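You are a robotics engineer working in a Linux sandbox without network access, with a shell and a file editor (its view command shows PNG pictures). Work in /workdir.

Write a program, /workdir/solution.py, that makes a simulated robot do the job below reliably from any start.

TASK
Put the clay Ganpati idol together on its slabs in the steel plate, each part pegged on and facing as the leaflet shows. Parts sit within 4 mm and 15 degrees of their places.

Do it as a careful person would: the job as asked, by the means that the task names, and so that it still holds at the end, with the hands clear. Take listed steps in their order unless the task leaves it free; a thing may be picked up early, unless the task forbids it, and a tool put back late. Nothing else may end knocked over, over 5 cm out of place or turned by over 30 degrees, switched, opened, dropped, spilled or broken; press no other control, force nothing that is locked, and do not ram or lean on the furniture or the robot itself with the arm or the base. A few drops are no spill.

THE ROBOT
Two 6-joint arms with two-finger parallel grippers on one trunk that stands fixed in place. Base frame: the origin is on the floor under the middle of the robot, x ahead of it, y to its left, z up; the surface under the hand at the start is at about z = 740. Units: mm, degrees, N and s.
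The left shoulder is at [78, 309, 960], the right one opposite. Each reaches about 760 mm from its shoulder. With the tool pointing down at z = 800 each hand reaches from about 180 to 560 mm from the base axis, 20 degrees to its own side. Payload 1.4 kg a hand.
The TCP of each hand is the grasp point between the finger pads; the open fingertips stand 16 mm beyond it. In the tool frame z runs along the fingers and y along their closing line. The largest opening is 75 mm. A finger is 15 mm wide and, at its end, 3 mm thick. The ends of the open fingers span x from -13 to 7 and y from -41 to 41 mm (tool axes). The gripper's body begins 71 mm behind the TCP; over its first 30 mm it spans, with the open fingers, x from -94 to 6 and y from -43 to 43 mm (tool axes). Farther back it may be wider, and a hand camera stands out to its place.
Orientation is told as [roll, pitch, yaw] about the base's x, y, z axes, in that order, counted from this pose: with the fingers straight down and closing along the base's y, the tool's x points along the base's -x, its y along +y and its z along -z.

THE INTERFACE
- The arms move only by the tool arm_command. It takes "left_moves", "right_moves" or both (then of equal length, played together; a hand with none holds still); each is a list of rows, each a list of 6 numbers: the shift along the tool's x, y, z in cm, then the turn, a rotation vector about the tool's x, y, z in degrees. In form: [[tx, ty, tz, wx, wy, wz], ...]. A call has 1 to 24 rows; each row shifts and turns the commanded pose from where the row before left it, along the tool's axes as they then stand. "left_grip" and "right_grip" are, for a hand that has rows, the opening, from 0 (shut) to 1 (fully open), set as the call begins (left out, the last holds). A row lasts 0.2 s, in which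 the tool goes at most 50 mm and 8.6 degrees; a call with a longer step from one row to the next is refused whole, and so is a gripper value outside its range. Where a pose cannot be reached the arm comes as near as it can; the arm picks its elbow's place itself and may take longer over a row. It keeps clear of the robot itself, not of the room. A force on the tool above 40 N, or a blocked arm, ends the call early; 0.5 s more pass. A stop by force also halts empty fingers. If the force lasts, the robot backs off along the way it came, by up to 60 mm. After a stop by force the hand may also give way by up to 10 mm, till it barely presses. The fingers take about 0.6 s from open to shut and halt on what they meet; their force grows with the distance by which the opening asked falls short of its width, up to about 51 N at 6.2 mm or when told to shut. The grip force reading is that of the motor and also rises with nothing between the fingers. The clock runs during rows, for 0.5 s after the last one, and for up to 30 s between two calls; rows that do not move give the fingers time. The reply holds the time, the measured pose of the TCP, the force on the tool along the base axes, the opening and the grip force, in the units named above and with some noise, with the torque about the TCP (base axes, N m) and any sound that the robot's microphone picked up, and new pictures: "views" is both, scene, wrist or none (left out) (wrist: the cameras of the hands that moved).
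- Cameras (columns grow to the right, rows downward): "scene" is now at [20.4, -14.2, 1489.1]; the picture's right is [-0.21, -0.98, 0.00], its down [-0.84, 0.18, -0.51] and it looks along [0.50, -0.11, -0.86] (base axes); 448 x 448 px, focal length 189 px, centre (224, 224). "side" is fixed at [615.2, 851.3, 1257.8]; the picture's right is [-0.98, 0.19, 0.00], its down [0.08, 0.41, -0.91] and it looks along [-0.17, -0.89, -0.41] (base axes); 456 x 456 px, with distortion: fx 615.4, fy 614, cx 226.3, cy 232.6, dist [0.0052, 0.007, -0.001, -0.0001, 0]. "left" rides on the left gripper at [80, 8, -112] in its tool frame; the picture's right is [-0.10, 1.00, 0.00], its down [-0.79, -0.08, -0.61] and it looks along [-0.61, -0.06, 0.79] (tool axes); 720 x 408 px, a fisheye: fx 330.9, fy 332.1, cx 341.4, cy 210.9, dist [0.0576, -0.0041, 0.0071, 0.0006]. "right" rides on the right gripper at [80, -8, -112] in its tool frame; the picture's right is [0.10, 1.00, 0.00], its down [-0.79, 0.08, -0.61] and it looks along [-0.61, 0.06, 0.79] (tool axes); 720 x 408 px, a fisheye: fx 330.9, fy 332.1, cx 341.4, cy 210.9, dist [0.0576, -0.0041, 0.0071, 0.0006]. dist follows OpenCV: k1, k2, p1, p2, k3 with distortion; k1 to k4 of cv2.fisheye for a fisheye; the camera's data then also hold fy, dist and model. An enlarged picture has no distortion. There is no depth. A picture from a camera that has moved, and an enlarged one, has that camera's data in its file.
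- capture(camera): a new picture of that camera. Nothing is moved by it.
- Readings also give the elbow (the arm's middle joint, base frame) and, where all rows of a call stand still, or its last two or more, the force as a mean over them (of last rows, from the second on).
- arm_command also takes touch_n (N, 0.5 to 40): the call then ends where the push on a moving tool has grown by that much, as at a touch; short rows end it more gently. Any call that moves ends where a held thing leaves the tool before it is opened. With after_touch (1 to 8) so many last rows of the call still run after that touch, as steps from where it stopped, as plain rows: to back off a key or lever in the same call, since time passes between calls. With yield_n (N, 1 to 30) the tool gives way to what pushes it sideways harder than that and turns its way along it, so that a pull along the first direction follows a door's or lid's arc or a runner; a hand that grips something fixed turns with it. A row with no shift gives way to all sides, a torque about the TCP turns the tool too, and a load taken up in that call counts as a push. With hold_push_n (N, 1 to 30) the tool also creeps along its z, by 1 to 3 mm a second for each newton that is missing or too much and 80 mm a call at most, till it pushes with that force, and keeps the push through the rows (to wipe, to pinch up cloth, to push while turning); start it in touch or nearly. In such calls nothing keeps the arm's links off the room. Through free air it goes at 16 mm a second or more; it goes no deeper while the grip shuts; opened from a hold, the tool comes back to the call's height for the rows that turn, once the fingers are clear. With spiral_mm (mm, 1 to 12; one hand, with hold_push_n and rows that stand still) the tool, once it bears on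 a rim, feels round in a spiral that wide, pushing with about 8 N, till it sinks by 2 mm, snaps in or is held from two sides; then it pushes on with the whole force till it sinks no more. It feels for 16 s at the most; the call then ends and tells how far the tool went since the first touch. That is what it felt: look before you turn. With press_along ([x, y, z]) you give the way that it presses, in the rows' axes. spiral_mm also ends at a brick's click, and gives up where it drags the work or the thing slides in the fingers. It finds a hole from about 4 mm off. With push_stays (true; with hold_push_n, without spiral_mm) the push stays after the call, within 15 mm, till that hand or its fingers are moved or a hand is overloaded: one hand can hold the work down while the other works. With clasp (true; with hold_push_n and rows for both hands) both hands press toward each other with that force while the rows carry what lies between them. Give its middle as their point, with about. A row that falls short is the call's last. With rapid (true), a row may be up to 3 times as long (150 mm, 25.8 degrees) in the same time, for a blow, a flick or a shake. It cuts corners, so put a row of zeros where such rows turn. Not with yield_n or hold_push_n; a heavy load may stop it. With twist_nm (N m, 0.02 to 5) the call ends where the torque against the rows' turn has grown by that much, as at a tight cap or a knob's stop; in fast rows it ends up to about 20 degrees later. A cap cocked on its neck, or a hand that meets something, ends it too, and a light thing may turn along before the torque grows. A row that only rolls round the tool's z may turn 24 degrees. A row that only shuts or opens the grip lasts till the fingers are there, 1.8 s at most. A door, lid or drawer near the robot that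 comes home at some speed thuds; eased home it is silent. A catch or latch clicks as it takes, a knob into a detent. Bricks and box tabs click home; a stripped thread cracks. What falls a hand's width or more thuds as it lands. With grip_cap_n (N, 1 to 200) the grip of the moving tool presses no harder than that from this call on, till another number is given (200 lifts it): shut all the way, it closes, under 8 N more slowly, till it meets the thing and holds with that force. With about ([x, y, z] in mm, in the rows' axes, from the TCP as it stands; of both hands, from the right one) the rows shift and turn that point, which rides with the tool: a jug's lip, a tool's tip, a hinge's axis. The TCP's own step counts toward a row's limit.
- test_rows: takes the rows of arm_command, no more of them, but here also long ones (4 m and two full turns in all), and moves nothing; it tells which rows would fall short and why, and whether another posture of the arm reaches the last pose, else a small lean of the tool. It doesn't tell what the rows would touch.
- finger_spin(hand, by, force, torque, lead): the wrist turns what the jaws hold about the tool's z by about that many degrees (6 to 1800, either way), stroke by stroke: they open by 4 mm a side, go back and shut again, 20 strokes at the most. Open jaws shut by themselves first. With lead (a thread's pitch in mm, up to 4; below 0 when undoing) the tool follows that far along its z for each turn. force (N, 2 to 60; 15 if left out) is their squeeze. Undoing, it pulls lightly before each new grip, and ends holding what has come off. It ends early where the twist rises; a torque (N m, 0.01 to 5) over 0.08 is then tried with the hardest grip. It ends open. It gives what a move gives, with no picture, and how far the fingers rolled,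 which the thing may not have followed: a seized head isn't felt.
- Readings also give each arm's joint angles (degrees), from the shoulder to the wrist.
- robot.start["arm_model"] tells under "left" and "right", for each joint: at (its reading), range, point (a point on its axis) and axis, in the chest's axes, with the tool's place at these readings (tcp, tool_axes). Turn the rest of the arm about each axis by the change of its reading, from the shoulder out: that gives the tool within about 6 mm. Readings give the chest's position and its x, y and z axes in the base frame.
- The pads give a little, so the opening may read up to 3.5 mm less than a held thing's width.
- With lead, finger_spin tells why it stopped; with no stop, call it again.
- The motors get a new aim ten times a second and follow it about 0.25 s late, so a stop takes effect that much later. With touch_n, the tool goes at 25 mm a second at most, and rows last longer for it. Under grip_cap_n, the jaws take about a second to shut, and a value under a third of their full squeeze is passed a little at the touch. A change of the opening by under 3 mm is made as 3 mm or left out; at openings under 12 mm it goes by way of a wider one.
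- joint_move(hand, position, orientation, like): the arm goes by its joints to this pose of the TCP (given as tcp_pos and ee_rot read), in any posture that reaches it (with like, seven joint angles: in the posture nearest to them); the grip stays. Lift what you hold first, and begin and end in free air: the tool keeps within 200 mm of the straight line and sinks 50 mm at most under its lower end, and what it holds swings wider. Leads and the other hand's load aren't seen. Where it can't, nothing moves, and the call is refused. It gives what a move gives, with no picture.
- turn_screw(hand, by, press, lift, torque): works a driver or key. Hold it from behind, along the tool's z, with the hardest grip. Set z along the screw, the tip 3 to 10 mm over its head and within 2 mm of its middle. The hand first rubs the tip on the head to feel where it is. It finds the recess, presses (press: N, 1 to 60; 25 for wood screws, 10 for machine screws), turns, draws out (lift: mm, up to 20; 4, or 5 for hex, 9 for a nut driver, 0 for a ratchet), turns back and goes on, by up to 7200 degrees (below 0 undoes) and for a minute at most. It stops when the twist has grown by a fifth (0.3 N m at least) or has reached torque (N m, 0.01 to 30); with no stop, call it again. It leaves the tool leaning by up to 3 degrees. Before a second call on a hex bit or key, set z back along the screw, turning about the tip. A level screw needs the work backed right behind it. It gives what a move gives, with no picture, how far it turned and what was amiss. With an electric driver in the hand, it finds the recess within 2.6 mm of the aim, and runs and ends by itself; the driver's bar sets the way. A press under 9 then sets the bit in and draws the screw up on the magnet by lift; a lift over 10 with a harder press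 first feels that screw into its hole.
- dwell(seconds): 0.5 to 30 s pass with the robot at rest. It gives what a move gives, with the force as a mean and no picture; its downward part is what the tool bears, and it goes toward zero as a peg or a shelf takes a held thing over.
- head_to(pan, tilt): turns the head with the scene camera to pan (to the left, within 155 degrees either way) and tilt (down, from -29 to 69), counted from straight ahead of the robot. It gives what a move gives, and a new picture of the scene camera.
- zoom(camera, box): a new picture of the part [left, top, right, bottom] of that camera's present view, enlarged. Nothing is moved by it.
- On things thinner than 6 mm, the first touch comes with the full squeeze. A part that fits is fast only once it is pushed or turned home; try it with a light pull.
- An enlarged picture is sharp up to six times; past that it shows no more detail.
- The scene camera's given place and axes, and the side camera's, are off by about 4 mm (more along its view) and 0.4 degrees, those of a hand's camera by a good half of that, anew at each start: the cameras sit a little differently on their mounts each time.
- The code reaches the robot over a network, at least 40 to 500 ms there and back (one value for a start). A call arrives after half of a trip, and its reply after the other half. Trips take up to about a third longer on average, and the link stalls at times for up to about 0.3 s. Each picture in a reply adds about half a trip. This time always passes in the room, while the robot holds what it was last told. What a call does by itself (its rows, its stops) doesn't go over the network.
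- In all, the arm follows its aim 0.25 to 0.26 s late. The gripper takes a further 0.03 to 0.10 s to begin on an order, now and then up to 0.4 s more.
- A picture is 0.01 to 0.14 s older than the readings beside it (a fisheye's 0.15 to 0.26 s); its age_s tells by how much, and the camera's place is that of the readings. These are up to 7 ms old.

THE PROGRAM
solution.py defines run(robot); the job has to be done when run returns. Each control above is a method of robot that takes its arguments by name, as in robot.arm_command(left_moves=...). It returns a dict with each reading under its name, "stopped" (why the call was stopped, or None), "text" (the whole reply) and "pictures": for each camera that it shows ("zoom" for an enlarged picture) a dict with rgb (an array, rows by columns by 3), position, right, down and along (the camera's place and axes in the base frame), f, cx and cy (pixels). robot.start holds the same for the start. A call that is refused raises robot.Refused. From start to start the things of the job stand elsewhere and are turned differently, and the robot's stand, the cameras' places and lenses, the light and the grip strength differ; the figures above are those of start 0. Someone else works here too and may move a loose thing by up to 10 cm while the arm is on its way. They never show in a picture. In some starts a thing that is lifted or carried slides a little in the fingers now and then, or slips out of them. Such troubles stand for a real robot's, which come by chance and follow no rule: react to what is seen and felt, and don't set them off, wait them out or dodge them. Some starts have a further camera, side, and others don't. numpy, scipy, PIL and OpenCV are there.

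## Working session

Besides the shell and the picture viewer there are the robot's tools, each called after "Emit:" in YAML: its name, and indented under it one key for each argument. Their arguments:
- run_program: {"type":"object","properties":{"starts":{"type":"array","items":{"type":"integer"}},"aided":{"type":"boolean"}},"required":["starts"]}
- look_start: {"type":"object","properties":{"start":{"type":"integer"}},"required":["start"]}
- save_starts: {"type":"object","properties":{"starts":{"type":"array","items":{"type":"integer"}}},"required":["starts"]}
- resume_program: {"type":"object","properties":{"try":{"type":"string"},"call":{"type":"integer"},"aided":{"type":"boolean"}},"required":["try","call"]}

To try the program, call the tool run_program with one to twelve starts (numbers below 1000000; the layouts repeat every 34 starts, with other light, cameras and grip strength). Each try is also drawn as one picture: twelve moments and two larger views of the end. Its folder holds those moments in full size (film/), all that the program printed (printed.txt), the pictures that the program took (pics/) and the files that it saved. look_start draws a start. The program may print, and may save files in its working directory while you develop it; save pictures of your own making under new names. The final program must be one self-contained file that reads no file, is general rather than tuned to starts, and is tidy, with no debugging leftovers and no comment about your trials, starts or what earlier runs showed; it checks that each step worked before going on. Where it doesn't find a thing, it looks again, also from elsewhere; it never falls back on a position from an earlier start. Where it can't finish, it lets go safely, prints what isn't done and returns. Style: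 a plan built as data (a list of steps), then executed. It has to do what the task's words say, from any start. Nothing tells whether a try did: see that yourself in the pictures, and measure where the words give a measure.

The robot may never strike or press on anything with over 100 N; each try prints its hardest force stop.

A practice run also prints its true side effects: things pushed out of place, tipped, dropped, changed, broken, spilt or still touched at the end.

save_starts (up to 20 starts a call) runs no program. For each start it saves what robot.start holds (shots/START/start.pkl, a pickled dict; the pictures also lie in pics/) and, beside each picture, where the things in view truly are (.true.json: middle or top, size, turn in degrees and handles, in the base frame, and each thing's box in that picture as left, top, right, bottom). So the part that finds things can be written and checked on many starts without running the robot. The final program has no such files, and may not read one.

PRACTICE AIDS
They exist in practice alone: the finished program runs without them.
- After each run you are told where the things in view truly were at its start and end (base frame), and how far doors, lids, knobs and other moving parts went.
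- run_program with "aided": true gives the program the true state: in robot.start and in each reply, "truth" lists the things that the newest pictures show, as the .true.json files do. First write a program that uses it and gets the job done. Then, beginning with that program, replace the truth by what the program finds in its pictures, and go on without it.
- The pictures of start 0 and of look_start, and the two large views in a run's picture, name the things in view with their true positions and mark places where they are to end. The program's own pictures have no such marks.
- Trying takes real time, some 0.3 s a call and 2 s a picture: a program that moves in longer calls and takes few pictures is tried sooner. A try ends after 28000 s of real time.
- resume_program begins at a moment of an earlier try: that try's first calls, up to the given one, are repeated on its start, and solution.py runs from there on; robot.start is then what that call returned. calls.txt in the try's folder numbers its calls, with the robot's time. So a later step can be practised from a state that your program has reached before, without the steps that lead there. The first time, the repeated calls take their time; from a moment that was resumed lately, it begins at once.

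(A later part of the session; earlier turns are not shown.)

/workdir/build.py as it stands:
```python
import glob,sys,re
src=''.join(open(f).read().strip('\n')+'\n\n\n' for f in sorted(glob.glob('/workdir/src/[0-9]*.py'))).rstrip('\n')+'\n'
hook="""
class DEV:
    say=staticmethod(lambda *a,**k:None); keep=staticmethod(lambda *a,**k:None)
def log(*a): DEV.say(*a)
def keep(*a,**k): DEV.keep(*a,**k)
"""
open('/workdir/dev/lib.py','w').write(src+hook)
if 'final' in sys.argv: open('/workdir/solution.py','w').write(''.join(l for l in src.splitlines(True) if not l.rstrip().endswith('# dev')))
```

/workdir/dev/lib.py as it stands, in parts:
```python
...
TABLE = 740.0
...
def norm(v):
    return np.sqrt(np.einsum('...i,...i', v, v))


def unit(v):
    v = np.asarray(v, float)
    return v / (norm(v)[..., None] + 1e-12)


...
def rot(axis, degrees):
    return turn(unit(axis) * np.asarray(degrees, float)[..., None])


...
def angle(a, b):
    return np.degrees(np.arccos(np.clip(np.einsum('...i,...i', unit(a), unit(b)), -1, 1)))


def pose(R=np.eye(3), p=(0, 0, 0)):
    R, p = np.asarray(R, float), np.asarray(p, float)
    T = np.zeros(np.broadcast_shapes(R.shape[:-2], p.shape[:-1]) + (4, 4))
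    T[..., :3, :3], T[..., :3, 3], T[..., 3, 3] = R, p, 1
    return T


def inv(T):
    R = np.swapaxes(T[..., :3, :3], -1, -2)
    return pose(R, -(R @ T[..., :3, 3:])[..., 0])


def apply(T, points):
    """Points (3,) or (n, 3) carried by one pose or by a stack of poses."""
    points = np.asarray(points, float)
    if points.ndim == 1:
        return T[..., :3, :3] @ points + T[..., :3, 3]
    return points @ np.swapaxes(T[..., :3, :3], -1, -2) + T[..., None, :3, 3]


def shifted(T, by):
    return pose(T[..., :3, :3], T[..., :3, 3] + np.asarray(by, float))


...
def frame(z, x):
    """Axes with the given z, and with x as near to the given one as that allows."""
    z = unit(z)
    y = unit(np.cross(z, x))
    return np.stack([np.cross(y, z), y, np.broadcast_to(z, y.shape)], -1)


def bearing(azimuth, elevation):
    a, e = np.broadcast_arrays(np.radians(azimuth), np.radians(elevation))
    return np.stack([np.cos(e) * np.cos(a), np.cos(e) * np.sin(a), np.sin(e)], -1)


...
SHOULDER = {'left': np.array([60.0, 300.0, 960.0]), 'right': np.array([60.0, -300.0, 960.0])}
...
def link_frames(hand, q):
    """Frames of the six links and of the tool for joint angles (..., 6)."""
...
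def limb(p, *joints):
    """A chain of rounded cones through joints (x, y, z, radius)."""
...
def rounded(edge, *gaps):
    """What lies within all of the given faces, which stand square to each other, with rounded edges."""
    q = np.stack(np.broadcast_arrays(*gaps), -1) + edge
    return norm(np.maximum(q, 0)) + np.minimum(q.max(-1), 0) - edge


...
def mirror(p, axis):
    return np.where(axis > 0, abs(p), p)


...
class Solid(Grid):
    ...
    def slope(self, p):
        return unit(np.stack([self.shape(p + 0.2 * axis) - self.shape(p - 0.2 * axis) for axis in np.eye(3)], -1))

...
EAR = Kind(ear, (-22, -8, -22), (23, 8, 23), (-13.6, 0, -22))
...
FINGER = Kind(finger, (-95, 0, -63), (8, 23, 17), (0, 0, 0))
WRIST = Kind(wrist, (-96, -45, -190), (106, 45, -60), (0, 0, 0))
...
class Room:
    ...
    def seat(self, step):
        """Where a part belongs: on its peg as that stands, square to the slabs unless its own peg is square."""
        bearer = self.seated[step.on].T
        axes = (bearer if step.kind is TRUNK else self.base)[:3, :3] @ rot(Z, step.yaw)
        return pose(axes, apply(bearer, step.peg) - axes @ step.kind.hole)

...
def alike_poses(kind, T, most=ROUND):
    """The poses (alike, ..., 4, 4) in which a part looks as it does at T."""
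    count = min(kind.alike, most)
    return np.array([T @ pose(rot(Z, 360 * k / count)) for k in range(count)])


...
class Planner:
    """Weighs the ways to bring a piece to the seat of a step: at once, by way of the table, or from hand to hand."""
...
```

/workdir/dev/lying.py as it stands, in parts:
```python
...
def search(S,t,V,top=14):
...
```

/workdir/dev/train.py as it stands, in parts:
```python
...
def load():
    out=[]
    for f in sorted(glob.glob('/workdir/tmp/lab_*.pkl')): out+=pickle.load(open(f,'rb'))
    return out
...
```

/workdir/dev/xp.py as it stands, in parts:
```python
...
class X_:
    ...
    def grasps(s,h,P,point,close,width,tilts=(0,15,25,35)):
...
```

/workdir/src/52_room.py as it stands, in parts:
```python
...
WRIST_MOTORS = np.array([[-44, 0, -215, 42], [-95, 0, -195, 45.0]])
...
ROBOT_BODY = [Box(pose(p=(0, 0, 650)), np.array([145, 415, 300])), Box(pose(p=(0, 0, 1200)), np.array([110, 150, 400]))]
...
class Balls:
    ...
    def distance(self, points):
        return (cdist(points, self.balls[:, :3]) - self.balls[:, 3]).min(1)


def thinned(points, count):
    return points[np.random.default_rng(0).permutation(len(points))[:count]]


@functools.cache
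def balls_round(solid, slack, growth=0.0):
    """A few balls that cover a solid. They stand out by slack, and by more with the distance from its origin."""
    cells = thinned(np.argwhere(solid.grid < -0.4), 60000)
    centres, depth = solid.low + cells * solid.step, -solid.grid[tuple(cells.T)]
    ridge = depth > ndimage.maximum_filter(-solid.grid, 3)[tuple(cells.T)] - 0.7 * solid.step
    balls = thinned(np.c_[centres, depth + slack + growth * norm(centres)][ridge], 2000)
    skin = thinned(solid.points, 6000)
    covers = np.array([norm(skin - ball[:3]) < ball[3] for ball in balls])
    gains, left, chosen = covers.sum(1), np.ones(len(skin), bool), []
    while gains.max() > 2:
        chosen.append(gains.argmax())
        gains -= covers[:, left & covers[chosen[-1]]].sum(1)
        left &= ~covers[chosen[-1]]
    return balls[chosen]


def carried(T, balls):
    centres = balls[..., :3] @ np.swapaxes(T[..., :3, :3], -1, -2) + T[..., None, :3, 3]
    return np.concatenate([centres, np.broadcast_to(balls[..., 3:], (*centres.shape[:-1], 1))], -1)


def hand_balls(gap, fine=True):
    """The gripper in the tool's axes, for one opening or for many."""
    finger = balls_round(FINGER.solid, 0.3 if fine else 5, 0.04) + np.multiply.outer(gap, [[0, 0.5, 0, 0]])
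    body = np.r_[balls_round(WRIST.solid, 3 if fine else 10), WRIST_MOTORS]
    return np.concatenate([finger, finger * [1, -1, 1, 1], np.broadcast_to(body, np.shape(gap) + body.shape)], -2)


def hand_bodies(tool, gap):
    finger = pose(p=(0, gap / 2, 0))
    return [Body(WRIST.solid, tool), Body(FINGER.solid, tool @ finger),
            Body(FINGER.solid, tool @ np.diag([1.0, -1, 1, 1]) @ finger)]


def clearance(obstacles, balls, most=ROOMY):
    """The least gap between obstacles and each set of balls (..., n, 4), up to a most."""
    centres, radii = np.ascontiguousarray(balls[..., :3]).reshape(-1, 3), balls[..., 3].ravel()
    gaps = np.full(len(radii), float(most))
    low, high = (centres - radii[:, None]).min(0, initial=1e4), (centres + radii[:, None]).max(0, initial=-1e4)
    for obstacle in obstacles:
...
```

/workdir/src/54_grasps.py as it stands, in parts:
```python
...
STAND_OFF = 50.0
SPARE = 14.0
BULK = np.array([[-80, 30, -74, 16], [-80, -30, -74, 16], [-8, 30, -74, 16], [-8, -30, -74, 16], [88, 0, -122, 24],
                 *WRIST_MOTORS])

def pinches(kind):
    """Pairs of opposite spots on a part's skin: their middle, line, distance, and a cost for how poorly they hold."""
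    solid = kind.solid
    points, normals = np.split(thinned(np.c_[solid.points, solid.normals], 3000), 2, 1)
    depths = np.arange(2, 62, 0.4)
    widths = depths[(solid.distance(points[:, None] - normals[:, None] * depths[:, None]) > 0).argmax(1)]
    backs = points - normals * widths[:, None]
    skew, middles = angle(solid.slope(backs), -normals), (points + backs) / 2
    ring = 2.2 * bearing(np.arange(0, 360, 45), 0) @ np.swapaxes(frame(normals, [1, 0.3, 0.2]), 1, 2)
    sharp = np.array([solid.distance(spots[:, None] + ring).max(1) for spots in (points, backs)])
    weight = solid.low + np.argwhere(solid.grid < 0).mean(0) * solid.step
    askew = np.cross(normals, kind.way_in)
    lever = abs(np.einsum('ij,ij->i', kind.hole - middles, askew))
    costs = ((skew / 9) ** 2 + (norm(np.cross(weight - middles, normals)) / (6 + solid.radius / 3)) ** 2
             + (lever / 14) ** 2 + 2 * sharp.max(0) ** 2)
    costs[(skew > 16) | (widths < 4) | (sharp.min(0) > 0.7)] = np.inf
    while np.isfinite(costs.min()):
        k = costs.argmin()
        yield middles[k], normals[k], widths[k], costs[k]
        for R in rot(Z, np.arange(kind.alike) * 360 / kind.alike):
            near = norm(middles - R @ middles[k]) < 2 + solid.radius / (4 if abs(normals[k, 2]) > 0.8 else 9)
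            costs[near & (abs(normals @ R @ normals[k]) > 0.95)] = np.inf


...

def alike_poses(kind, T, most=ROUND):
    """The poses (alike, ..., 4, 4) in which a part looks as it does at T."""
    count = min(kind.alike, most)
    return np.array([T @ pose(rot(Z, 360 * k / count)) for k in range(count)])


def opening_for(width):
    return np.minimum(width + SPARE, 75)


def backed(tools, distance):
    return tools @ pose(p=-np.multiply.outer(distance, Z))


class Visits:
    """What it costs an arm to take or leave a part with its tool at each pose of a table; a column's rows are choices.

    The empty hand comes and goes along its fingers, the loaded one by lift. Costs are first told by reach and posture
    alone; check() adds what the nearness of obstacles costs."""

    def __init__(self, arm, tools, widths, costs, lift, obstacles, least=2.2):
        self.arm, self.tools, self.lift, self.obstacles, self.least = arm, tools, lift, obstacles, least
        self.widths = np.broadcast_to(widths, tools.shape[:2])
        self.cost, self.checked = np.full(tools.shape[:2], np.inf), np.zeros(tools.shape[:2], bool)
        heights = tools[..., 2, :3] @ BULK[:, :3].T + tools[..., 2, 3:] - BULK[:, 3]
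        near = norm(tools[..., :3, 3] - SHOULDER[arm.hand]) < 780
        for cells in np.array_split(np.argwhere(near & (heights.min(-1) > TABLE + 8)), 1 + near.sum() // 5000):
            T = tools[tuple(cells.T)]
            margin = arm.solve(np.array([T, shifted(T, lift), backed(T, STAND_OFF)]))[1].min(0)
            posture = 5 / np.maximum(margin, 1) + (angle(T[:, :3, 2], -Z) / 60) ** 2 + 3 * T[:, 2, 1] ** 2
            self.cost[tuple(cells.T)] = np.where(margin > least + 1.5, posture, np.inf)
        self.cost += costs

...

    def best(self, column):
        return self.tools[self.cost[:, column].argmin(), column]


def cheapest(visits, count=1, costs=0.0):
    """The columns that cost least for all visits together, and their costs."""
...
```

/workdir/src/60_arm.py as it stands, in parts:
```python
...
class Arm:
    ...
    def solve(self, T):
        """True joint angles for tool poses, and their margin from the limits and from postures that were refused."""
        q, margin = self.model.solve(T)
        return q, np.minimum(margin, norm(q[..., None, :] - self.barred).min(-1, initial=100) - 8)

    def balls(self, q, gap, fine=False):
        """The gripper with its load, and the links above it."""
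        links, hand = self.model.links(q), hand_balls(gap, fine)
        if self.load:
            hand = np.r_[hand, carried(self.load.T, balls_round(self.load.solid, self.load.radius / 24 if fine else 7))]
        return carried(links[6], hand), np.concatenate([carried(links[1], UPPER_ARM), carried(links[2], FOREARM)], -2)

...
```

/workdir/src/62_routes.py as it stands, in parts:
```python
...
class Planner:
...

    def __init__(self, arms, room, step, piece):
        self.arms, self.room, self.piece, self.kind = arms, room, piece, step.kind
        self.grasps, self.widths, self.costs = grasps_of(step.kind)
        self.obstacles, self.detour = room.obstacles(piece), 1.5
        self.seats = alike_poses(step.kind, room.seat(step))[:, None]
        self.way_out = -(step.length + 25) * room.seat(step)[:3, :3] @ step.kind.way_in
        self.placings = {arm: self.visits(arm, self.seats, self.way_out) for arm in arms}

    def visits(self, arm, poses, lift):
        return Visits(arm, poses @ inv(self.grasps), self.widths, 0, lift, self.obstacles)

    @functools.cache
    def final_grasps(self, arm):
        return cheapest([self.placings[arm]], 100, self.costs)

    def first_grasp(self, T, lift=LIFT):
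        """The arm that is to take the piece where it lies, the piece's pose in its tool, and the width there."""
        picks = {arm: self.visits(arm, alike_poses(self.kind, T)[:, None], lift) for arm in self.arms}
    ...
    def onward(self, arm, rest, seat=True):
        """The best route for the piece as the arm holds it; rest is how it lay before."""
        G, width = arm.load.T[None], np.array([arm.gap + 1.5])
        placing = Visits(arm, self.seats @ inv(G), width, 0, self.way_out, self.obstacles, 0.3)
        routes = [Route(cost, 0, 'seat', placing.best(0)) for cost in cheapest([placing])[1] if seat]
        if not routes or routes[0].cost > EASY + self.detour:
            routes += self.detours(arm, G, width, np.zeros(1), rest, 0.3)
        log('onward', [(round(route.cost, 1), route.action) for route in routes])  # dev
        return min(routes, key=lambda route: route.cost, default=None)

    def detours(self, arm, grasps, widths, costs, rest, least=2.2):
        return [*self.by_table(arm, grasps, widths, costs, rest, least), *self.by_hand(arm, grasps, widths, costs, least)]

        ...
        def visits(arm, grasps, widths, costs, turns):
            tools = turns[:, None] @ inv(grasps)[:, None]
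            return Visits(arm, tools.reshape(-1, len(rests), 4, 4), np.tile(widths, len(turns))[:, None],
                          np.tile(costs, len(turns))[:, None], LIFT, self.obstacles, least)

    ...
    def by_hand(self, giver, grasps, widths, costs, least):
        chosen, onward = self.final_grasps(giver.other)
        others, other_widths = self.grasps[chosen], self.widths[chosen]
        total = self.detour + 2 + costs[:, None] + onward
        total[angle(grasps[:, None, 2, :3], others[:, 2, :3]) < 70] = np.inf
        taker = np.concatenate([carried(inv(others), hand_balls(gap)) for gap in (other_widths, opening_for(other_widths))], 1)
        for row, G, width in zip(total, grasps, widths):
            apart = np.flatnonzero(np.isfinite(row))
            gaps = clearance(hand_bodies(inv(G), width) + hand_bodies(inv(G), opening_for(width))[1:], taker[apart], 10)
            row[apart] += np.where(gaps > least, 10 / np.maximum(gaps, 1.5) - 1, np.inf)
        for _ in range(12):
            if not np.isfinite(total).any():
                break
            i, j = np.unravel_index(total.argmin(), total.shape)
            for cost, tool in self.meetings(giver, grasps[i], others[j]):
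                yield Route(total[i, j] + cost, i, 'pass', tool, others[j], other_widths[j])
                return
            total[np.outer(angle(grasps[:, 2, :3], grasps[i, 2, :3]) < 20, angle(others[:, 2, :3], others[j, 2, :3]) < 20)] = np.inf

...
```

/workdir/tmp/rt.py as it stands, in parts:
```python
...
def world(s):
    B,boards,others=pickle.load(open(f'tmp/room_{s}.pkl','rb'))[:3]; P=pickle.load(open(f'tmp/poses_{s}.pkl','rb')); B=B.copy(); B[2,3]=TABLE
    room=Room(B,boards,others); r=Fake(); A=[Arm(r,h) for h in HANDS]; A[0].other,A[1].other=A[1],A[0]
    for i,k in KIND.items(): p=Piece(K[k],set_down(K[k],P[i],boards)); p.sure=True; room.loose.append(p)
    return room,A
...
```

```bash
cd /workdir; python - <<'E'
def sub(f,a,b):
    s=open(f).read(); assert s.count(a)==1,(f,a,s.count(a)); open(f,'w').write(s.replace(a,b))
f='src/54_grasps.py'
s=open(f).read()
a=s.index('def pinches'); b=s.index('def alike_poses')
s=s[:a]+'''@functools.cache
def pinches(kind):
    """Pairs of opposite spots on a part's skin: their middles, lines, distances, and costs for how poorly they hold."""
    solid = kind.solid
    points, normals = np.split(thinned(np.c_[solid.points, solid.normals], 5000), 2, 1)
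    depths = np.arange(2, 62, 0.4)
    widths = depths[np.array([solid.distance(points - depth * normals) > 0 for depth in depths]).argmax(0)]
    backs = points - normals * widths[:, None]
    lines, middles = unit(normals - solid.slope(backs)), (points + backs) / 2
    skew = angle(solid.slope(backs), -normals)
    ring = 2.2 * bearing(np.arange(0, 360, 45), 0) @ np.swapaxes(frame(normals, [1, 0.3, 0.2]), 1, 2)
    sharp = np.array([solid.distance(spots[:, None] + ring).max(1) for spots in (points, backs)])
    weight = solid.low + np.argwhere(solid.grid < 0).mean(0) * solid.step
    lever = abs(np.einsum('ij,ij->i', kind.hole - middles, np.cross(lines, kind.way_in)))
    costs = ((skew / 12) ** 2 + (norm(np.cross(weight - middles, lines)) / (6 + solid.radius / 3)) ** 2
             + (lever / 14) ** 2 + 2 * sharp.max(0) ** 2 + 5 * (widths < 6.5) * (kind is not EAR))
    good = (skew < 26) & (widths > 4) & (sharp.min(0) < 0.7)
    return middles[good], lines[good], widths[good], costs[good]


def spread_pinches(kind, up, worst):
    """The best pinch of each neighbourhood; those come first that are level as the part lies or as it will stand."""
    middles, lines, widths, costs = pinches(kind)
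    ranks = np.where(costs < worst, costs + np.minimum(12 * abs(lines @ np.c_[Z, up]).min(1), 2.5), np.inf)
    turns = rot(Z, np.arange(kind.alike) * 360 / kind.alike)[:kind.alike if up[2] > 0.95 else 1]
    while np.isfinite(ranks.min()):
        k = ranks.argmin()
        yield middles[k], lines[k], widths[k], costs[k]
        for R in turns:
            near = norm(middles - R @ middles[k]) < 2 + kind.solid.radius / (4 if abs(lines[k, 2]) > 0.8 else 9)
            ranks[near & (abs(lines @ R @ lines[k]) > 0.96)] = np.inf


def grasps_of(kind, up, far):
    """Poses of a part in the tool's axes in which the fingers can take it, with the width and the cost of each.

    up is the way up in the part's axes as it lies. For a part that lies far off, they are the ones at a long slant."""
    depths, swings = ([10, 14], np.r_[-62:-39:2, 40:63:2]) if far else ([1, 7, 12], np.arange(0, 360, 12))
    depth, swing, flip = (a.ravel() for a in np.meshgrid(depths, swings, [0, 180]))
    in_tool = pose(rot(Z, flip) @ rot(Y, swing), X + np.outer(depth, Z))
    skin, found = thinned(kind.solid.points, 2500), []
    for middle, line, width, cost in spread_pinches(kind, up, 30 if far else 7):
        if len(found) > 6000 or far and abs(line @ up) > 0.4:
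            continue
        to_pinch = inv(pose(frame(line, -up if abs(line @ up) < 0.9 else up[[1, 2, 0]])[:, [1, 2, 0]], middle))
        points = apply(to_pinch, skin)
        fits = WRIST.solid.distance(apply(in_tool, points[:150])).min(1) > 9
        points = apply(in_tool, points[abs(points[:, 1]) > width / 2 - 1][:300])
        for spare, least in ((3, 0.5), (SPARE, 3)):
            fits &= FINGER.solid.distance(mirror(points, Y) - Y * (width + spare) / 2).min(1, initial=9) > least
        found += [(G @ to_pinch, width, cost + (d / 10) ** 3) for G, d in zip(in_tool[fits], depth[fits])]
    return tuple(map(np.array, zip(*found)))


'''+s[b:]
a=s.index('class Visits'); b=s.index('    def best(self')
s=s[:a]+'''def crowding(gaps):
    """What it costs to come so near to something with the fingers."""
    return np.where(gaps > 0.3, 9 / (np.clip(gaps, 0, 8) + 1) - 1, np.inf)


class Visits:
    """What it costs an arm to take or leave a part with its tool at each pose of a table; a column's rows are choices.

    The empty hand comes and goes along its fingers, the loaded one by lift. Costs are first told by reach and posture
    alone; check() adds what the nearness of obstacles costs. grace is by how much these may be undercut."""

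    def __init__(self, arm, tools, widths, costs, lift, obstacles, grace=0.0):
        self.arm, self.tools, self.lift, self.obstacles, self.grace = arm, tools, lift, obstacles, grace
        self.widths = np.broadcast_to(widths, tools.shape[:2])
        self.cost, self.checked = np.full(tools.shape[:2], np.inf), np.zeros(tools.shape[:2], bool)
        heights = tools[..., 2, :3] @ BULK[:, :3].T + tools[..., 2, 3:] - BULK[:, 3]
        near = norm(tools[..., :3, 3] - SHOULDER[arm.hand]) < 780
        for cells in np.array_split(np.argwhere(near & (heights.min(-1) > TABLE)), 1 + near.sum() // 5000):
            T = tools[tuple(cells.T)]
            margin = arm.solve(np.array([T, shifted(T, lift), backed(T, STAND_OFF)]))[1].min(0)
            posture = 6 / np.maximum(margin, 1) + (angle(T[:, :3, 2], -Z) / 60) ** 2 + 3 * T[:, 2, 1] ** 2
            self.cost[tuple(cells.T)] = np.where(margin > 2.5 - grace, posture, np.inf)
        self.cost += costs

    def check(self, rows, columns):
        new = ~self.checked[rows, columns] & np.isfinite(self.cost[rows, columns])
        self.checked[rows, columns] = True
        rows, columns = rows[new], columns[new]
        for spare, back, lift in ((1, 0, 0), (0, 0, 0), (1, 18, 0), (0, 0, 0.4), (1, STAND_OFF, 0), (0, 0, 1)):
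            tools, widths = shifted(backed(self.tools[rows, columns], back), lift * self.lift), self.widths[rows, columns]
            fingers = carried(tools, finger_balls(opening_for(widths) if spare else widths))
            gaps = np.minimum(clearance(self.obstacles, fingers, 8),
                              clearance(self.obstacles + ROBOT_BODY, carried(tools, wrist_balls()), 20) / 2 - 1.7)
            if spare and not back:
                links = self.arm.balls(self.arm.solve(tools)[0], 0)[1]
                gaps = np.minimum(gaps, clearance(self.obstacles, links, 30) / 3 - 2)
            self.cost[rows, columns] += crowding(gaps + self.grace) / 4
            clear = np.isfinite(self.cost[rows, columns])
            rows, columns = rows[clear], columns[clear]

'''+s[b:]
s=s.replace("[88, 0, -122, 24],","[100, 0, -110, 5],")
open(f,'w').write(s)
f='src/52_room.py'
s=open(f).read()
a=s.index('def hand_balls'); b=s.index('def hand_bodies')
s=s[:a]+'''def finger_balls(gap, fine=True):
    """The fingers in the tool's axes, for one opening or for many."""
    finger = balls_round(FINGER.solid, 0.4 if fine else 5, 0.05) + np.multiply.outer(gap, [[0, 0.5, 0, 0]])
    return np.concatenate([finger, finger * [1, -1, 1, 1]], -2)


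def wrist_balls(fine=True):
    return np.r_[balls_round(WRIST.solid, 3 if fine else 10), WRIST_MOTORS]


'''+s[b:]
open(f,'w').write(s)
sub('src/60_arm.py',"links, hand = self.model.links(q), hand_balls(gap, fine)","links, hand = self.model.links(q), np.r_[finger_balls(gap, fine), wrist_balls(fine)]")
f='src/62_routes.py'
sub(f,'''    def __init__(self, arms, room, step, piece):
        self.arms, self.room, self.piece, self.kind = arms, room, piece, step.kind
        self.grasps, self.widths, self.costs = grasps_of(step.kind)
''','''    def __init__(self, arms, room, step, piece):
        self.arms, self.room, self.piece, self.kind = arms, room, piece, step.kind
        self.grasps, self.widths, self.costs = grasps_of(step.kind, piece.T[2, :3], False)
''')
sub(f,'''        self.placings = {arm: self.visits(arm, self.seats, self.way_out) for arm in arms}
''','''        self.placings = {arm: self.visits(arm, self.seats, self.way_out) for arm in arms}
        self.finals = {}
''')
sub(f,'''    @functools.cache
    def final_grasps(self, arm):
        return cheapest([self.placings[arm]], 100, self.costs)
''','''    def final_grasps(self, arm):
        if arm not in self.finals:
            self.finals[arm] = cheapest([self.placings[arm]], 100, self.costs)
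        return self.finals[arm]
''')
s=open(f).read()
s=s.replace("self.obstacles, 0.3)","self.obstacles, 1.5)").replace("rest, 0.3)","rest, 1.5)").replace("least=2.2","grace=0.0").replace(", least)",", grace)")
s=s.replace('''        taker = np.concatenate([carried(inv(others), hand_balls(gap)) for gap in (other_widths, opening_for(other_widths))], 1)
''','''        taker = np.concatenate([carried(inv(others), balls) for balls in
                                (finger_balls(other_widths), finger_balls(opening_for(other_widths)), wrist_balls(False))], 1)
''').replace("np.where(gaps > least, 10 / np.maximum(gaps, 1.5) - 1, np.inf)","crowding(gaps - 2 + grace)")
open(f,'w').write(s)
E
python build.py; python tmp/rt.py 0 5
```

```text
start 0 [ 476.6 -196.6]
 right bo 3s left w24 tilt12/12 direct []; detours left 20 [8.3, rest]; detours right 0 []
 left bol 0s right w24 tilt0/0 direct [3.5, right]
 belly    1s right w56 tilt24/24 direct [2.0, left, 0.9, right]
 right le 2s FAIL direct []; detours left 26 []; detours right 5 []
 left leg 2s right w20 tilt2/2 direct [8.8, right]; detours left 0 []; detours right 30 [21.0, rest, 15.6, rest]
 chest    1s right w44 tilt0/1 direct [2.1, right]
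 blessing 4s left w20 tilt19/19 direct []; detours left 120 [10.7, rest, 11.2, rest, 12.0, pass]; detours right 25 [12.2, rest, 12.4, rest, 14.4, pass]
 open-han 2s right w20 tilt48/48 direct [6.6, right]; detours left 0 []; detours right 120 [8.1, rest]
 head     2s left w47 tilt49/49 direct []; detours left 4 [11.5, rest, 10.3, rest]; detours right 0 []
 trunk    3s left w20 tilt15/89 direct []; detours left 24 [14.1, pass]; detours right 8 [19.3, pass]
 right ea 1s right w14 tilt0/8 direct [2.0, right]
 left ear 2s left w42 tilt1/94 direct []; detours left 4 [16.5, pass]; detours right 0 []
 crown    0s FAIL direct []; detours left 0 []; detours right 0 []
 mouse    1s FAIL direct []; detours left 3 []; detours right 0 []
 modak    5s right w19 tilt24/24 direct [5.2, right]; detours left 0 []; detours right 12 [11.0, rest]
 halo     2s right w10 tilt48/47 direct []; detours left 0 []; detours right 120 [13.0, rest, 10.6, rest]
start 5 [ 428.1 -147.5]
 right bo 1s left w24 tilt12/34 direct [3.7, left]
 left bol 0s right w24 tilt0/0 direct [3.3, right]
 belly    1s right w56 tilt24/24 direct [1.4, left, 0.9, right]
 right le 2s right w19 tilt12/12 direct [11.7, right]; detours left 25 [18.1, rest, 17.7, rest]; detours right 11 [18.4, rest, 17.7, rest]
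 left leg 2s right w27 tilt0/1 direct []; detours left 0 []; detours right 34 [18.6, rest, 15.4, rest]
 chest    1s right w44 tilt0/0 direct [2.2, right]
 blessing 4s left w20 tilt51/51 direct [6.0, left]; detours left 120 [9.4, rest, 11.2, rest, 13.0, pass]; detours right 0 []
 open-han 1s right w20 tilt16/16 direct [4.2, right]
 head     1s right w46 tilt48/48 direct [6.3, left, 3.0, right]
 trunk    3s left w9 tilt29/56 direct []; detours left 24 [15.7, rest, 16.3, pass]; detours right 0 []
 right ea 1s FAIL direct []; detours left 0 []; detours right 0 []
 left ear 1s right w5 tilt0/6 direct [1.8, right]
 crown    1s right w44 tilt0/0 direct [4.4, right]
 mouse    1s FAIL direct []; detours left 3 []; detours right 0 []
 modak    6s right w19 tilt24/24 direct [5.3, right]; detours left 0 []; detours right 29 [12.5, rest, 11.0, rest]
 halo     2s right w10 tilt12/12 direct []; detours left 0 []; detours right 120 [11.0, rest, 9.3, rest]
```

```bash
cd /workdir; cat > tmp/d4.py <<'E'
from rt import *
import collections
np.set_printoptions(precision=1,suppress=True,linewidth=200)
def name(o,room):
    if isinstance(o,Piece): return o.kind.shape.__name__+('*' if o in room.seated.values() else '')
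    if o is TABLE_TOP: return 'table'
    if o in room.boards: return 'board'
    if o in room.furniture: return 'furn%d'%room.furniture.index(o)
    return type(o).__name__
def diag(V,P,room,label):
    r,c=np.nonzero(np.isfinite(V.cost)); c0=V.cost.copy(); k=np.argsort(c0[r,c]+P.costs[c])[:400]; r,c=r[k],c[k]
    for i in range(0,len(r),50): V.check(r[i:i+50],c[i:i+50])
    ok=np.isfinite(V.cost[r,c]); why=collections.Counter()
    for i,j in list(zip(r[~ok],c[~ok]))[:60]:
        T=V.tools[i,j]; f=carried(T,finger_balls(opening_for(V.widths[i,j]))); w=carried(T,wrist_balls())
        g=[(clearance([o],f),'f:'+name(o,room)) for o in V.obstacles]+[(clearance([o],w)/2-1.7,'w:'+name(o,room)) for o in V.obstacles+ROBOT_BODY]
        m=min(g,key=lambda a:a[0]); why[m[1] if m[0]<.3 else 'other']+=1
    print('  ',label,'ik',np.isfinite(c0).sum(),'ok',ok.sum(),dict(why))
    for i,j in sorted(zip(r[ok],c[ok]),key=lambda a:V.cost[a]+P.costs[a[1]])[:2]:
        G=inv(P.grasps[j]); print('      g%.1f p%.1f c%.1f'%(P.costs[j],c0[i,j],V.cost[i,j]-c0[i,j]),'tcp',G[:3,3],'y',G[:3,1],'z',G[:3,2],'w%.0f'%P.widths[j])
s=int(sys.argv[1]); room,A=world(s)
for n,st in enumerate(PLAN):
    c=[p for p in room.loose if p.kind is st.kind]; p=min(c,key=lambda p:norm(p.centre-room.seat(st)[:3,3]))
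    if str(n) in sys.argv[2:]:
        P=Planner(A,room,st,p); print(st.name,p.T[:3,3],'tilt %.0f yaw %.0f'%(angle(p.T[:3,2],Z),np.degrees(np.arctan2(p.T[1,0],p.T[0,0]))),len(P.grasps))
        for a in A:
            diag(P.visits(a,alike_poses(p.kind,p.T)[:,None],LIFT),P,room,'pick '+a.hand); diag(P.placings[a],P,room,'place '+a.hand)
    room.loose.remove(p); p.T=room.seat(st); room.seated[st.name]=p
E
python tmp/d4.py 0 3 4 12 13; python tmp/d4.py 5 10
```

```text
right leg [270.1  18.  760.5] tilt 24 yaw 156 2581
   pick left ik 233 ok 26 {'f:board': 38, 'w:Box': 17, 'f:table': 5}
      g3.8 p0.1 c0.8 tcp [-15.2   4.8   6.4] y [-0.9  0.4 -0.3] z [ 0.4  0.2 -0.9] w27
      g3.8 p0.2 c1.0 tcp [-15.9   2.5   5.7] y [-0.9  0.4 -0.3] z [ 0.4  0.4 -0.8] w27
   place left ik 178 ok 0 {'f:slabs*': 56, 'f:belly*': 4}
   pick right ik 144 ok 5 {'f:board': 46, 'other': 1, 'w:Box': 9, 'f:table': 4}
      g3.8 p0.3 c1.5 tcp [-14.2   7.6   6.7] y [ 0.9 -0.4  0.3] z [ 0.2 -0.2 -0.9] w27
      g8.4 p0.2 c0.3 tcp [  7.4 -24.8   2.3] y [0.3 0.9 0.2] z [ 0.5  0.  -0.8] w18
   place right ik 266 ok 1 {'f:slabs*': 22, 'f:belly*': 38}
      g8.4 p0.4 c1.6 tcp [ 14.8 -27.5   3. ] y [-0.3 -0.9 -0.2] z [-0.2  0.3 -0.9] w18
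left leg [ 366.8 -430.7  769. ] tilt 1 yaw 33 2410
   pick left ik 0 ok 0 {}
   place left ik 85 ok 1 {'f:belly*': 22, 'f:slabs*': 27, 'w:Balls': 5, 'f:bolster*': 4, 'f:right_leg*': 2}
      g8.4 p0.8 c1.2 tcp [-20.7 -27.2   0.3] y [-0.3  1.   0.1] z [ 0.7  0.3 -0.7] w18
   pick right ik 237 ok 30 {'f:board': 59, 'f:chest': 1}
      g4.9 p0.2 c0.1 tcp [9.5 9.9 7.1] y [ 0.9  0.4 -0. ] z [ 0.1 -0.2 -1. ] w27
      g4.9 p0.3 c0.2 tcp [ 8.6 12.2  6.5] y [ 0.9  0.4 -0. ] z [ 0.1 -0.4 -0.9] w27
   place right ik 308 ok 12 {'f:slabs*': 30, 'f:belly*': 30}
      g3.9 p0.5 c1.8 tcp [15.4  4.2  6.6] y [-0.9 -0.4  0.3] z [-0.3  0.1 -0.9] w27
      g6.8 p0.4 c0.8 tcp [ -3.7 -20.8   4.4] y [ 0.3 -0.9  0. ] z [-0.2 -0.1 -1. ] w20
crown [ 676.  -525.8  762. ] tilt 0 yaw -91 416
   pick left ik 0 ok 0 {}
   place left ik 1598 ok 150 {'f:ear*': 30, 'w:ear*': 6, 'f:head*': 24}
      g0.3 p1.2 c0.2 tcp [ -0.2   0.3 -14.4] y [ 0.9  0.5 -0. ] z [ 0.4 -0.7 -0.5] w44
      g0.3 p1.2 c0.2 tcp [  0.1  -0.4 -14.4] y [-0.9 -0.5  0. ] z [-0.4  0.7 -0.5] w44
   pick right ik 28 ok 0 {'w:halo': 16, 'f:table': 8, 'w:board': 4}
   place right ik 816 ok 253 {'f:ear*': 18, 'other': 42}
      g0.6 p0.3 c0.3 tcp [ 0.9 -1.7 -8.9] y [-0.9 -0.5  0. ] z [-0.2  0.4 -0.9] w44
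      g0.6 p0.3 c0.3 tcp [-1.   1.6 -8.9] y [ 0.9  0.5 -0. ] z [ 0.2 -0.4 -0.9] w44
mouse [298.4 223.3 761.5] tilt 0 yaw -162 704
   pick left ik 97 ok 3 {'f:board': 46, 'w:Box': 14}
      g1.9 p0.1 c1.0 tcp [3.6 0.6 9.7] y [ 0. -1. -0.] z [-0.  0. -1.] w18
      g1.9 p0.2 c1.7 tcp [1.2 0.6 9.2] y [ 0. -1. -0.] z [ 0.2  0.  -1. ] w18
   place left ik 4 ok 0 {'f:open_arm*': 1, 'f:trunk*': 3}
   pick right ik 40 ok 0 {'f:board': 31, 'w:Box': 9}
   place right ik 100 ok 0 {'f:open_arm*': 25, 'f:blessing_arm*': 6, 'f:trunk*': 12, 'f:right_leg*': 6, 'f:slabs*': 6, 'f:Balls': 3, 'f:head*': 1, 'f:left_leg*': 1}
right ear [215.1 214.6 751.1] tilt 116 yaw -136 4243
   pick left ik 152 ok 0 {'f:board': 31, 'w:Box': 21, 'f:table': 8}
   place left ik 518 ok 242 {'f:head*': 38, 'other': 19, 'w:Balls': 3}
      g2.6 p0.6 c0.0 tcp [ 8.1  0.1 11.3] y [ 0. -1.  0.] z [-0.7  0.  -0.7] w5
      g2.6 p0.6 c0.0 tcp [8.  0.1 5.4] y [ 0. -1.  0.] z [-0.5  0.  -0.9] w5
   pick right ik 186 ok 0 {'f:table': 2, 'f:board': 47, 'w:Box': 11}
   place right ik 743 ok 113 {'f:head*': 51, 'other': 9}
      g1.2 p0.3 c0.0 tcp [0.6 0.1 3.1] y [0. 1. 0.] z [ 0.3  0.  -0.9] w5
      g1.2 p0.4 c0.0 tcp [0.9 0.1 2.9] y [0. 1. 0.] z [ 0.1  0.  -1. ] w5
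```

```bash
cd /workdir; cat > tmp/d5.py <<'E'
from sv2 import *
import glob,collections
D=[]; 
for f in glob.glob('runs/014_start*/out.pkl'):
    for h,Q,oq,text in pickle.load(open(f,'rb')):
        if 'every row is in reach' in text: D+=[(h,q,0) for q in Q[::2]]
        else:
            m=re.search(r'row (\d+): ([^;)]*)',text); n=int(m[1])
            if "robot's body" in m[2]: D+=[(h,q,0) for q in Q[max(0,n-4):n-1]]+[(h,Q[n-1],1)]
print(len(D),sum(d[2] for d in D))
Q=np.array([d[1]*([1]*6 if d[0]=='left' else [-1,1,1,1,-1,-1]) for d in D]); y=np.array([d[2] for d in D],bool); T=fk('left',Q)
pickle.dump((Q,y),open('tmp/body.pkl','wb'))
S=np.r_[WRIST.solid.points[::40]]; cam=S[:,0]>20
sets=dict(all=np.r_[S,FINGER.solid.points[::60]+37*Y,(FINGER.solid.points[::60]+37*Y)*[1,-1,1]],nocam=np.r_[S[~cam],FINGER.solid.points[::60]+37*Y,(FINGER.solid.points[::60]+37*Y)*[1,-1,1]])
for n,P in sets.items():
    W=apply(T,P[::3]); best=[]
    for x in range(100,220,10):
      for yy in range(300,480,20):
        for z in range(880,1000,15):
            inside=((W[...,0]<x)&(abs(W[...,1])<yy)&(W[...,2]<z)).any(1); best.append(((inside&~y).sum()+3*(~inside&y).sum(),x,yy,z,(inside&~y).sum(),(~inside&y).sum()))
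    print(n,sorted(best)[:3])
np.set_printoptions(precision=0,suppress=True,linewidth=200)
for k in np.flatnonzero(y)[:30]: print(T[k,:3,3],'x',(T[k,:3,0]*10).round(),'z',(T[k,:3,2]*10).round(),Q[k])
E
python tmp/d5.py
```

```text
17784 204
all [(np.int64(405), 160, 440, 880, np.int64(201), np.int64(68)), (np.int64(405), 160, 460, 880, np.int64(201), np.int64(68)), (np.int64(406), 160, 420, 880, np.int64(199), np.int64(69))]
nocam [(np.int64(370), 170, 420, 880, np.int64(166), np.int64(68)), (np.int64(370), 170, 440, 880, np.int64(166), np.int64(68)), (np.int64(370), 170, 460, 880, np.int64(166), np.int64(68))]
[252. 259. 857.] x [-1. -1. 10.] z [ 4. -9. -0.] [ 41.  64. 132.  70. -72.   6.]
[206. 105. 861.] x [4. 9. 1.] z [  1.   1. -10.] [-65.  10. 124.  50.   6.  48.]
[278. 306. 793.] x [-9. -4.  1.] z [ 3. -8. -6.] [ 36.  35. 132.  34. -53.  18.]
[261. 326. 789.] x [-9.  3. -3.] z [ 4.  3. -9.] [-12.  -1. 160.   2.  22.   5.]
[223. 336. 865.] x [-1.  7.  7.] z [ 1.  7. -7.] [-39.  15. 146.  50.  41.  39.]
[291. 285. 781.] x [-9. -4. -1.] z [ 3. -6. -7.] [ 25.  24. 142.  14. -43.   4.]
[ 314. -154.  838.] x [7. 7. 1.] z [ 7. -7. -3.] [-74.  47. 121. -58.  29.  87.]
[ 232. -299.  913.] x [-8. -1. -6.] z [  2. -10.  -0.] [-68.  49. 102. -58. -12. -56.]
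[165. 258. 900.] x [10.  3. -0.] z [-2.  7. -7.] [-59.   6. 135.  84.   9. 102.]
[297. -50. 832.] x [-1. -8. -5.] z [10. -0. -2.] [-76.  36. 137. -44.  71. -94.]
[275. 205. 778.] x [7. 4. 6.] z [ 2.  8. -6.] [-56.  49. 117.  55.  33.  68.]
[206. 290. 893.] x [ 8. -5.  0.] z [-3. -5. -8.] [  31.   -4.  139.   75.  -16. -111.]
[259. 245. 972.] x [-5.  8. -4.] z [ 8.  2. -5.] [-58. -34. 147.  42.  57.   1.]
[227. 251. 856.] x [  1. -10.   3.] z [ 4. -3. -9.] [ 19. -38. 167.  35. -21. -82.]
[319.  26. 780.] x [-3.  1. -9.] z [ 9.  2. -3.] [-69.  39. 132. -23.  69. -49.]
[294. 187. 798.] x [6. 4. 7.] z [ 7.  3. -7.] [-62.  27. 153.  -4.  48.  88.]
[363. -96. 773.] x [6. 8. 1.] z [ 7. -5. -4.] [-66.  54. 121. -55.  29.  79.]
[200. 477. 847.] x [1. 9. 5.] z [-3.  5. -8.] [ 17.   4. 148.  38.  34. 103.]
[ 194. -150.  845.] x [-6.  1.  8.] z [-6. -7. -3.] [-52.  52. 103.  -6. -67. -90.]
[191. -44. 786.] x [-9. -4. -0.] z [ 2. -4. -9.] [-62.  21. 138.  -6.  -1. -86.]
[230. 385. 938.] x [-9. -2. -4.] z [ 1.  8. -6.] [-10. -16. 137.  57.  50. -29.]
[221. 217. 824.] x [-3.  9.  3.] z [ 1.  3. -9.] [-51.  11. 138.  41.  19.  23.]
[290.  -7. 924.] x [ 2.  2. 10.] z [ 9.  3. -3.] [-79.  46.  96.  67.  73.  56.]
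[204. 379. 890.] x [-5.  1.  9.] z [-1. 10. -1.] [-26.  47. 133.  75.  57. -16.]
[204. 246. 771.] x [ 3. -8.  6.] z [-4. -7. -6.] [ 25.  44. 136.  44. -26. -65.]
[206. 351. 889.] x [-6. -2. -8.] z [ 3.  9. -4.] [-34.  -7. 151.  65.  61. -93.]
[203. 403. 803.] x [-1. -9. -4.] z [-5.  4. -8.] [ 19.  19. 135.  50.  32. -82.]
[290.  86. 809.] x [-9.  3. -3.] z [ 4.  7. -5.] [-60.  55.  83.  80.  47. -69.]
[219. 139. 811.] x [0. 9. 5.] z [-1.  5. -9.] [-57.  38. 108.  63.   8.  31.]
[221.   3. 823.] x [ 8.  6. -1.] z [ -1.  -1. -10.] [-66.  21. 117.  37.  -6.  78.]
```

View /workdir/start0/pics/000_side.png

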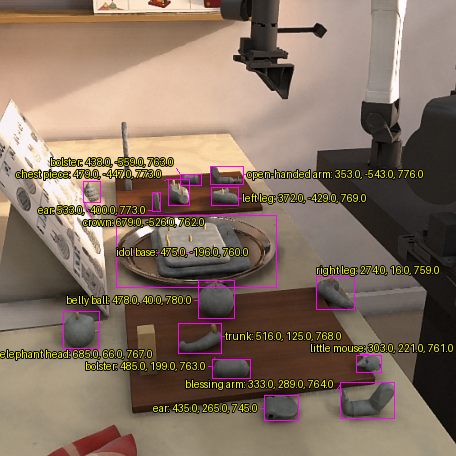

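```bash
cd /workdir; cat > tmp/d6.py <<'E'
from sv2 import *
from scipy.optimize import minimize
np.set_printoptions(precision=0,suppress=True,linewidth=200)
Q,y=pickle.load(open('tmp/body.pkl','rb')); F=link_frames('left',Q); T=F[6]
fb=finger_balls(75.,False); wb=balls_round(WRIST.solid,3); cam=wb[:,0]>15
groups=dict(fing=carried(T,fb),body=carried(T,wb[~cam]),cam=carried(T,wb[cam]),mot=carried(T,WRIST_MOTORS),j4=carried(F[3],np.array([[0,0,0,40.]])),fore=carried(F[2],FOREARM[2:]))
near=np.min([(g[...,0]-g[...,3]).min(1) for g in groups.values()],0)<230
k=near|y; y=y[k]; groups={n:g[k] for n,g in groups.items()}; Q=Q[k]; T=T[k]; print(len(y))
def gaps(p):
    out=[]
    for g in groups.values():
        d1=rounded(0,g[...,0]-p[0],abs(g[...,1])-p[1],g[...,2]-p[2]); d2=rounded(0,g[...,0]-p[3],abs(g[...,1])-p[4],g[...,2]-p[5])
        out.append((np.minimum(d1,d2)-g[...,3]).min(1))
    return np.array(out)-np.r_[p[6],0,p[7:11]][:,None]
def loss(p):
    g=gaps(p).min(0); return (3*expit(g[y]/5).sum()+expit(-g[~y]/5).sum())
best=[]
for p in ([170,420,880,120,300,950,0,0,0,0,0],[150,420,950,180,300,800,0,-30,0,0,0],[150,420,900,150,150,1100,0,0,0,0,0]):
    r=minimize(loss,p,method='Powell',options=dict(maxfev=500,xtol=.1)); G=gaps(r.x); g=G.min(0); print(r.x,'%.0f'%r.fun,'false',(g[~y]<0).sum(),'miss',(g[y]>0).sum(),np.bincount(G.argmin(0)[y]),np.percentile(g[y],[50,80,90,95,99]),flush=True)
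E
timeout 560 python tmp/d6.py
```

```text
14079
[ 141.  441.  839. -172.  300.  950.   24.   18.  -16.    0.   36.] 344 false 92 miss 47 [146   0  44   9   0   5] [-7.  2. 32. 58. 96.]
[ 35. 458. 858. 164. 435. 860.  -2.  -8. -54.   6. -14.] 344 false 88 miss 45 [141  18  41   1   3] [-6.  0. 30. 53. 93.]
[ 160.  462.  857. -355.  150. 1100.    3.   -4.  -39.    0.   14.] 344 false 88 miss 42 [144   7  42   6   0   5] [-6.  1. 31. 53. 93.]
```

```bash
cd /workdir; cat >> tmp/d6.py <<'E'
E
sed -i 's/^best=\[\]/p=np.array([160,462,857,-355,150,1100,3,-4,-39,0,14.]); G=gaps(p); g=G.min(0); F=link_frames("left",Q)\nfor k in np.flatnonzero(y\&(g>5))[:45]: print(Q[k],T[k,:3,3],F[3][k,:3,3],F[4][k,:3,3],G[:,k])\nsys.exit()/' tmp/d6.py; python tmp/d6.py; python - <<'E'
import pickle,glob,re,collections
c=collections.Counter()
for f in glob.glob('/workdir/runs/014_start*/out.pkl'):
    for h,Q,oq,t in pickle.load(open(f,'rb')):
        m=re.search(r'row (\d+): ([^;)]*)',t)
        if m: c[re.sub(r'\d+','N',m[2])]+=1
print(c)
E
```

```text
14079
[  31.   -4.  139.   75.  -16. -111.] [206. 290. 893.] [ 246.  413. 1094.] [ 215.  394. 1030.] [ 35.  64. 166. 190. 212. 193.]
[-58. -34. 147.  42.  57.   1.] [259. 245. 972.] [ 125.  196. 1140.] [ 142.  170. 1072.] [ 93. 120. 120. 237. 243. 224.]
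[-10. -16. 137.  57.  50. -29.] [230. 385. 938.] [ 246.  267. 1136.] [ 247.  267. 1062.] [ 85. 120. 107. 247. 252. 233.]
[-79.  46.  96.  67.  73.  56.] [290.  -7. 924.] [ 135. -101.  988.] [128. -66. 923.] [ 25.  10. 117.  18.  91.  72.]
[-32. -33. 136.  59.  45. -19.] [243. 310. 978.] [ 168.  232. 1183.] [ 187.  220. 1113.] [116. 150. 140. 286. 286. 267.]
[-57. -21. 139.  61.  27. -27.] [181. 219. 911.] [ 152.  159. 1144.] [ 153.  158. 1070.] [ 18.  95. 126. 245. 247. 228.]
[ 26. -12. 134.  69. -37.  10.] [209. 269. 938.] [ 243.  388. 1139.] [ 231.  382. 1066.] [ 50. 111. 166. 250. 254. 235.]
[-11. -22. 140.  52.  28. -18.] [234. 332. 913.] [ 223.  267. 1144.] [ 236.  265. 1071.] [ 76. 115. 117. 261. 254. 235.]
[-20. -27. 141.  54.  32.   4.] [235. 333. 935.] [ 199.  249. 1152.] [ 215.  243. 1080.] [ 70. 117. 143. 263. 258. 239.]
[-72. -26. 142.  62.  50. -51.] [200. 209. 935.] [ 107.  158. 1144.] [ 108.  155. 1070.] [ 53. 101.  84. 241. 247. 228.]
[-55. -33. 144.  62.  57. -59.] [229. 263. 951.] [ 131.  197. 1149.] [ 136.  190. 1075.] [ 97. 117.  75. 242. 252. 233.]
[ 17. -34. 146.  66.   2.  99.] [175. 387. 904.] [ 177.  335. 1142.] [ 179.  335. 1068.] [ 25. 102. 157. 233. 246. 227.]
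[-28. -10. 143.  43.  57. -15.] [267. 340. 920.] [ 230.  208. 1096.] [ 234.  206. 1022.] [ 83.  99.  85. 196. 209. 190.]
[-43.   8. 136.  59.  42.  -9.] [226. 290. 890.] [ 241.  129. 1057.] [219. 150. 989.] [ 23.  54. 120. 158. 176. 157.]
[ 19.  18. 135.  68. -53.  14.] [208. 216. 912.] [ 312.  386. 1019.] [266. 370. 964.] [ 22.  62. 125. 167. 182. 163.]
[-73.  55.  75.  -8.   3. -66.] [ 224. -339.  854.] [ 197. -142.  997.] [ 215. -202.  958.] [ 42.  42.  10. 130. 105.  86.]
[-15.   4. 143.  79.  59.  -5.] [170. 416. 968.] [ 275.  242. 1052.] [ 224.  256. 1000.] [ 41.  72. 166. 153. 186. 167.]
[ 10. -14. 148.  51. -53. -11.] [199. 185. 926.] [ 232.  332. 1089.] [ 225.  331. 1015.] [ 29.  77. 145. 190. 203. 184.]
[  8. -13. 162.  74. -77. -60.] [ 156.  142. 1000.] [ 197.  320. 1039.] [147. 313. 985.] [ 45.  55. 180.  77. 145. 126.]
[-41.   4. 164.  68.  75.  68.] [229. 380. 967.] [170. 203. 996.] [124. 244. 954.] [ 16.  21. 143.  54.  99.  80.]
[-61.   4. 148.  74.  39.  48.] [200. 318. 929.] [ 161.  121. 1034.] [135. 168. 982.] [ 17.  24. 152.  94. 137. 118.]
[-62. -26. 155.  37.  58. -44.] [237. 229. 897.] [ 121.  183. 1088.] [ 129.  168. 1016.] [ 42.  59.  21. 182. 191. 172.]
[-35.   6. 142.  26.  45. -63.] [301. 244. 826.] [ 247.  171. 1045.] [253. 166. 972.] [ 73.  82.   7. 162. 167. 148.]
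[-78. -28. 139.  79.  26.  88.] [194. 218. 961.] [  91.  156. 1161.] [  89.  169. 1088.] [ 85. 112. 218. 227. 264. 245.]
[ -3. -20. 133.  73.  47. -28.] [184. 401. 969.] [ 240.  291. 1166.] [ 232.  291. 1093.] [ 72. 135. 155. 276. 280. 261.]
[-50. -25. 154.  66.  42.  63.] [212. 337. 930.] [ 148.  196. 1090.] [ 135.  211. 1019.] [ 33.  52. 173. 141. 193. 174.]
[ 14.   7. 159.  18. -61. -11.] [213. 184. 855.] [ 226.  342. 1000.] [222. 341. 926.] [  9.  19.  58. 104. 117.  98.]
[ 29. -38. 146.  34. -15.   0.] [269. 368. 933.] [ 156.  353. 1147.] [ 195.  375. 1088.] [102. 127. 102. 266. 250. 231.]
[ 21.  -1. 145.  41. -38.  -5.] [233. 253. 862.] [ 254.  374. 1060.] [248. 371. 987.] [ 31.  54.  96. 183. 184. 165.]
[ 28. -18. 140.  52. -16.  -3.] [225. 331. 899.] [ 217.  382. 1135.] [ 224.  386. 1062.] [ 39.  96. 133. 252. 244. 225.]
[-10.  -9. 143.  47.  43.  -3.] [227. 384. 898.] [ 252.  265. 1094.] [ 251.  265. 1020.] [ 50.  82. 109. 214. 215. 196.]
[ 28.  33. 148.  24. -57.   9.] [218. 231. 800.] [252. 403. 936.] [224. 388. 869.] [ 9. 18. 10. 62. 81. 62.]
[-37. -27. 144.  38. -15.   6.] [202. 147. 903.] [ 178.  213. 1135.] [ 202.  195. 1068.] [ 32. 103.  98. 253. 239. 220.]
[ 15. -19. 151.  64. -53. -12.] [164. 184. 943.] [ 212.  340. 1092.] [ 193.  335. 1020.] [ 40.  72. 163. 169. 200. 181.]
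Counter({"the arm would meet the robot's body": 204, 'the arm would meet the other arm': 2})
```

```bash
cd /workdir; cat > tmp/d6.py <<'E'
from sv2 import *
from scipy.optimize import minimize
np.set_printoptions(precision=0,suppress=True,linewidth=200)
Q,y=pickle.load(open('tmp/body.pkl','rb')); F=link_frames('left',Q); T=F[6]
H=carried(T,np.r_[finger_balls(75.,False),wrist_balls(False)]); k=((H[...,0]-H[...,3]).min(1)<220)|y; y=y[k]; H=H[k]; Q=Q[k]; F=[f[k] for f in F]; FO=carried(F[2],FOREARM[2:])
loc=(H[...,:3]-F[1][:,None,:3,3])@F[1][:,:3,:3]; own=(limb(loc,(0,0,0,0),(0,0,264,0))-H[...,3]).min(1)
def gaps(p):
    A=np.concatenate([H,FO],1)
    d1=(rounded(0,A[...,0]-p[0],abs(A[...,1])-p[1],A[...,2]-p[2])-A[...,3]).min(1)
    d2=(rounded(0,np.hypot(H[...,0]-60,abs(H[...,1])-300)-p[3],H[...,2]-p[4])-H[...,3]).min(1)
    return np.array([d1,d2,own-p[5]])
def loss(p):
    g=gaps(p).min(0); return (3*expit(g[y]/4).sum()+expit(-g[~y]/4).sum())
r=minimize(loss,[160,455,858,50,1000,40],method='Powell',options=dict(maxfev=400,xtol=.1)); G=gaps(r.x); g=G.min(0); print(r.x,'%.0f'%r.fun,'false',(g[~y]<0).sum(),'miss',(g[y]>0).sum(),np.bincount(G.argmin(0)[y]),np.percentile(g[y],[50,80,90,95,99]),np.percentile(g[~y],[0,.1,.3]),flush=True)
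for k in np.flatnonzero(y&(g>5))[:15]: print(Q[k],F[6][k,:3,3],G[:,k])
E
timeout 560 python tmp/d6.py
```

```text
[161. 428. 851.  46. 932.  35.] 307 false 145 miss 27 [165  10  29] [-7. -2.  1.  2.  4.] [-49. -28. -16.]
[-49. -17. 147.  63.  27. -79.] [158. 244. 868.] [ 7. 14. 14.]
```

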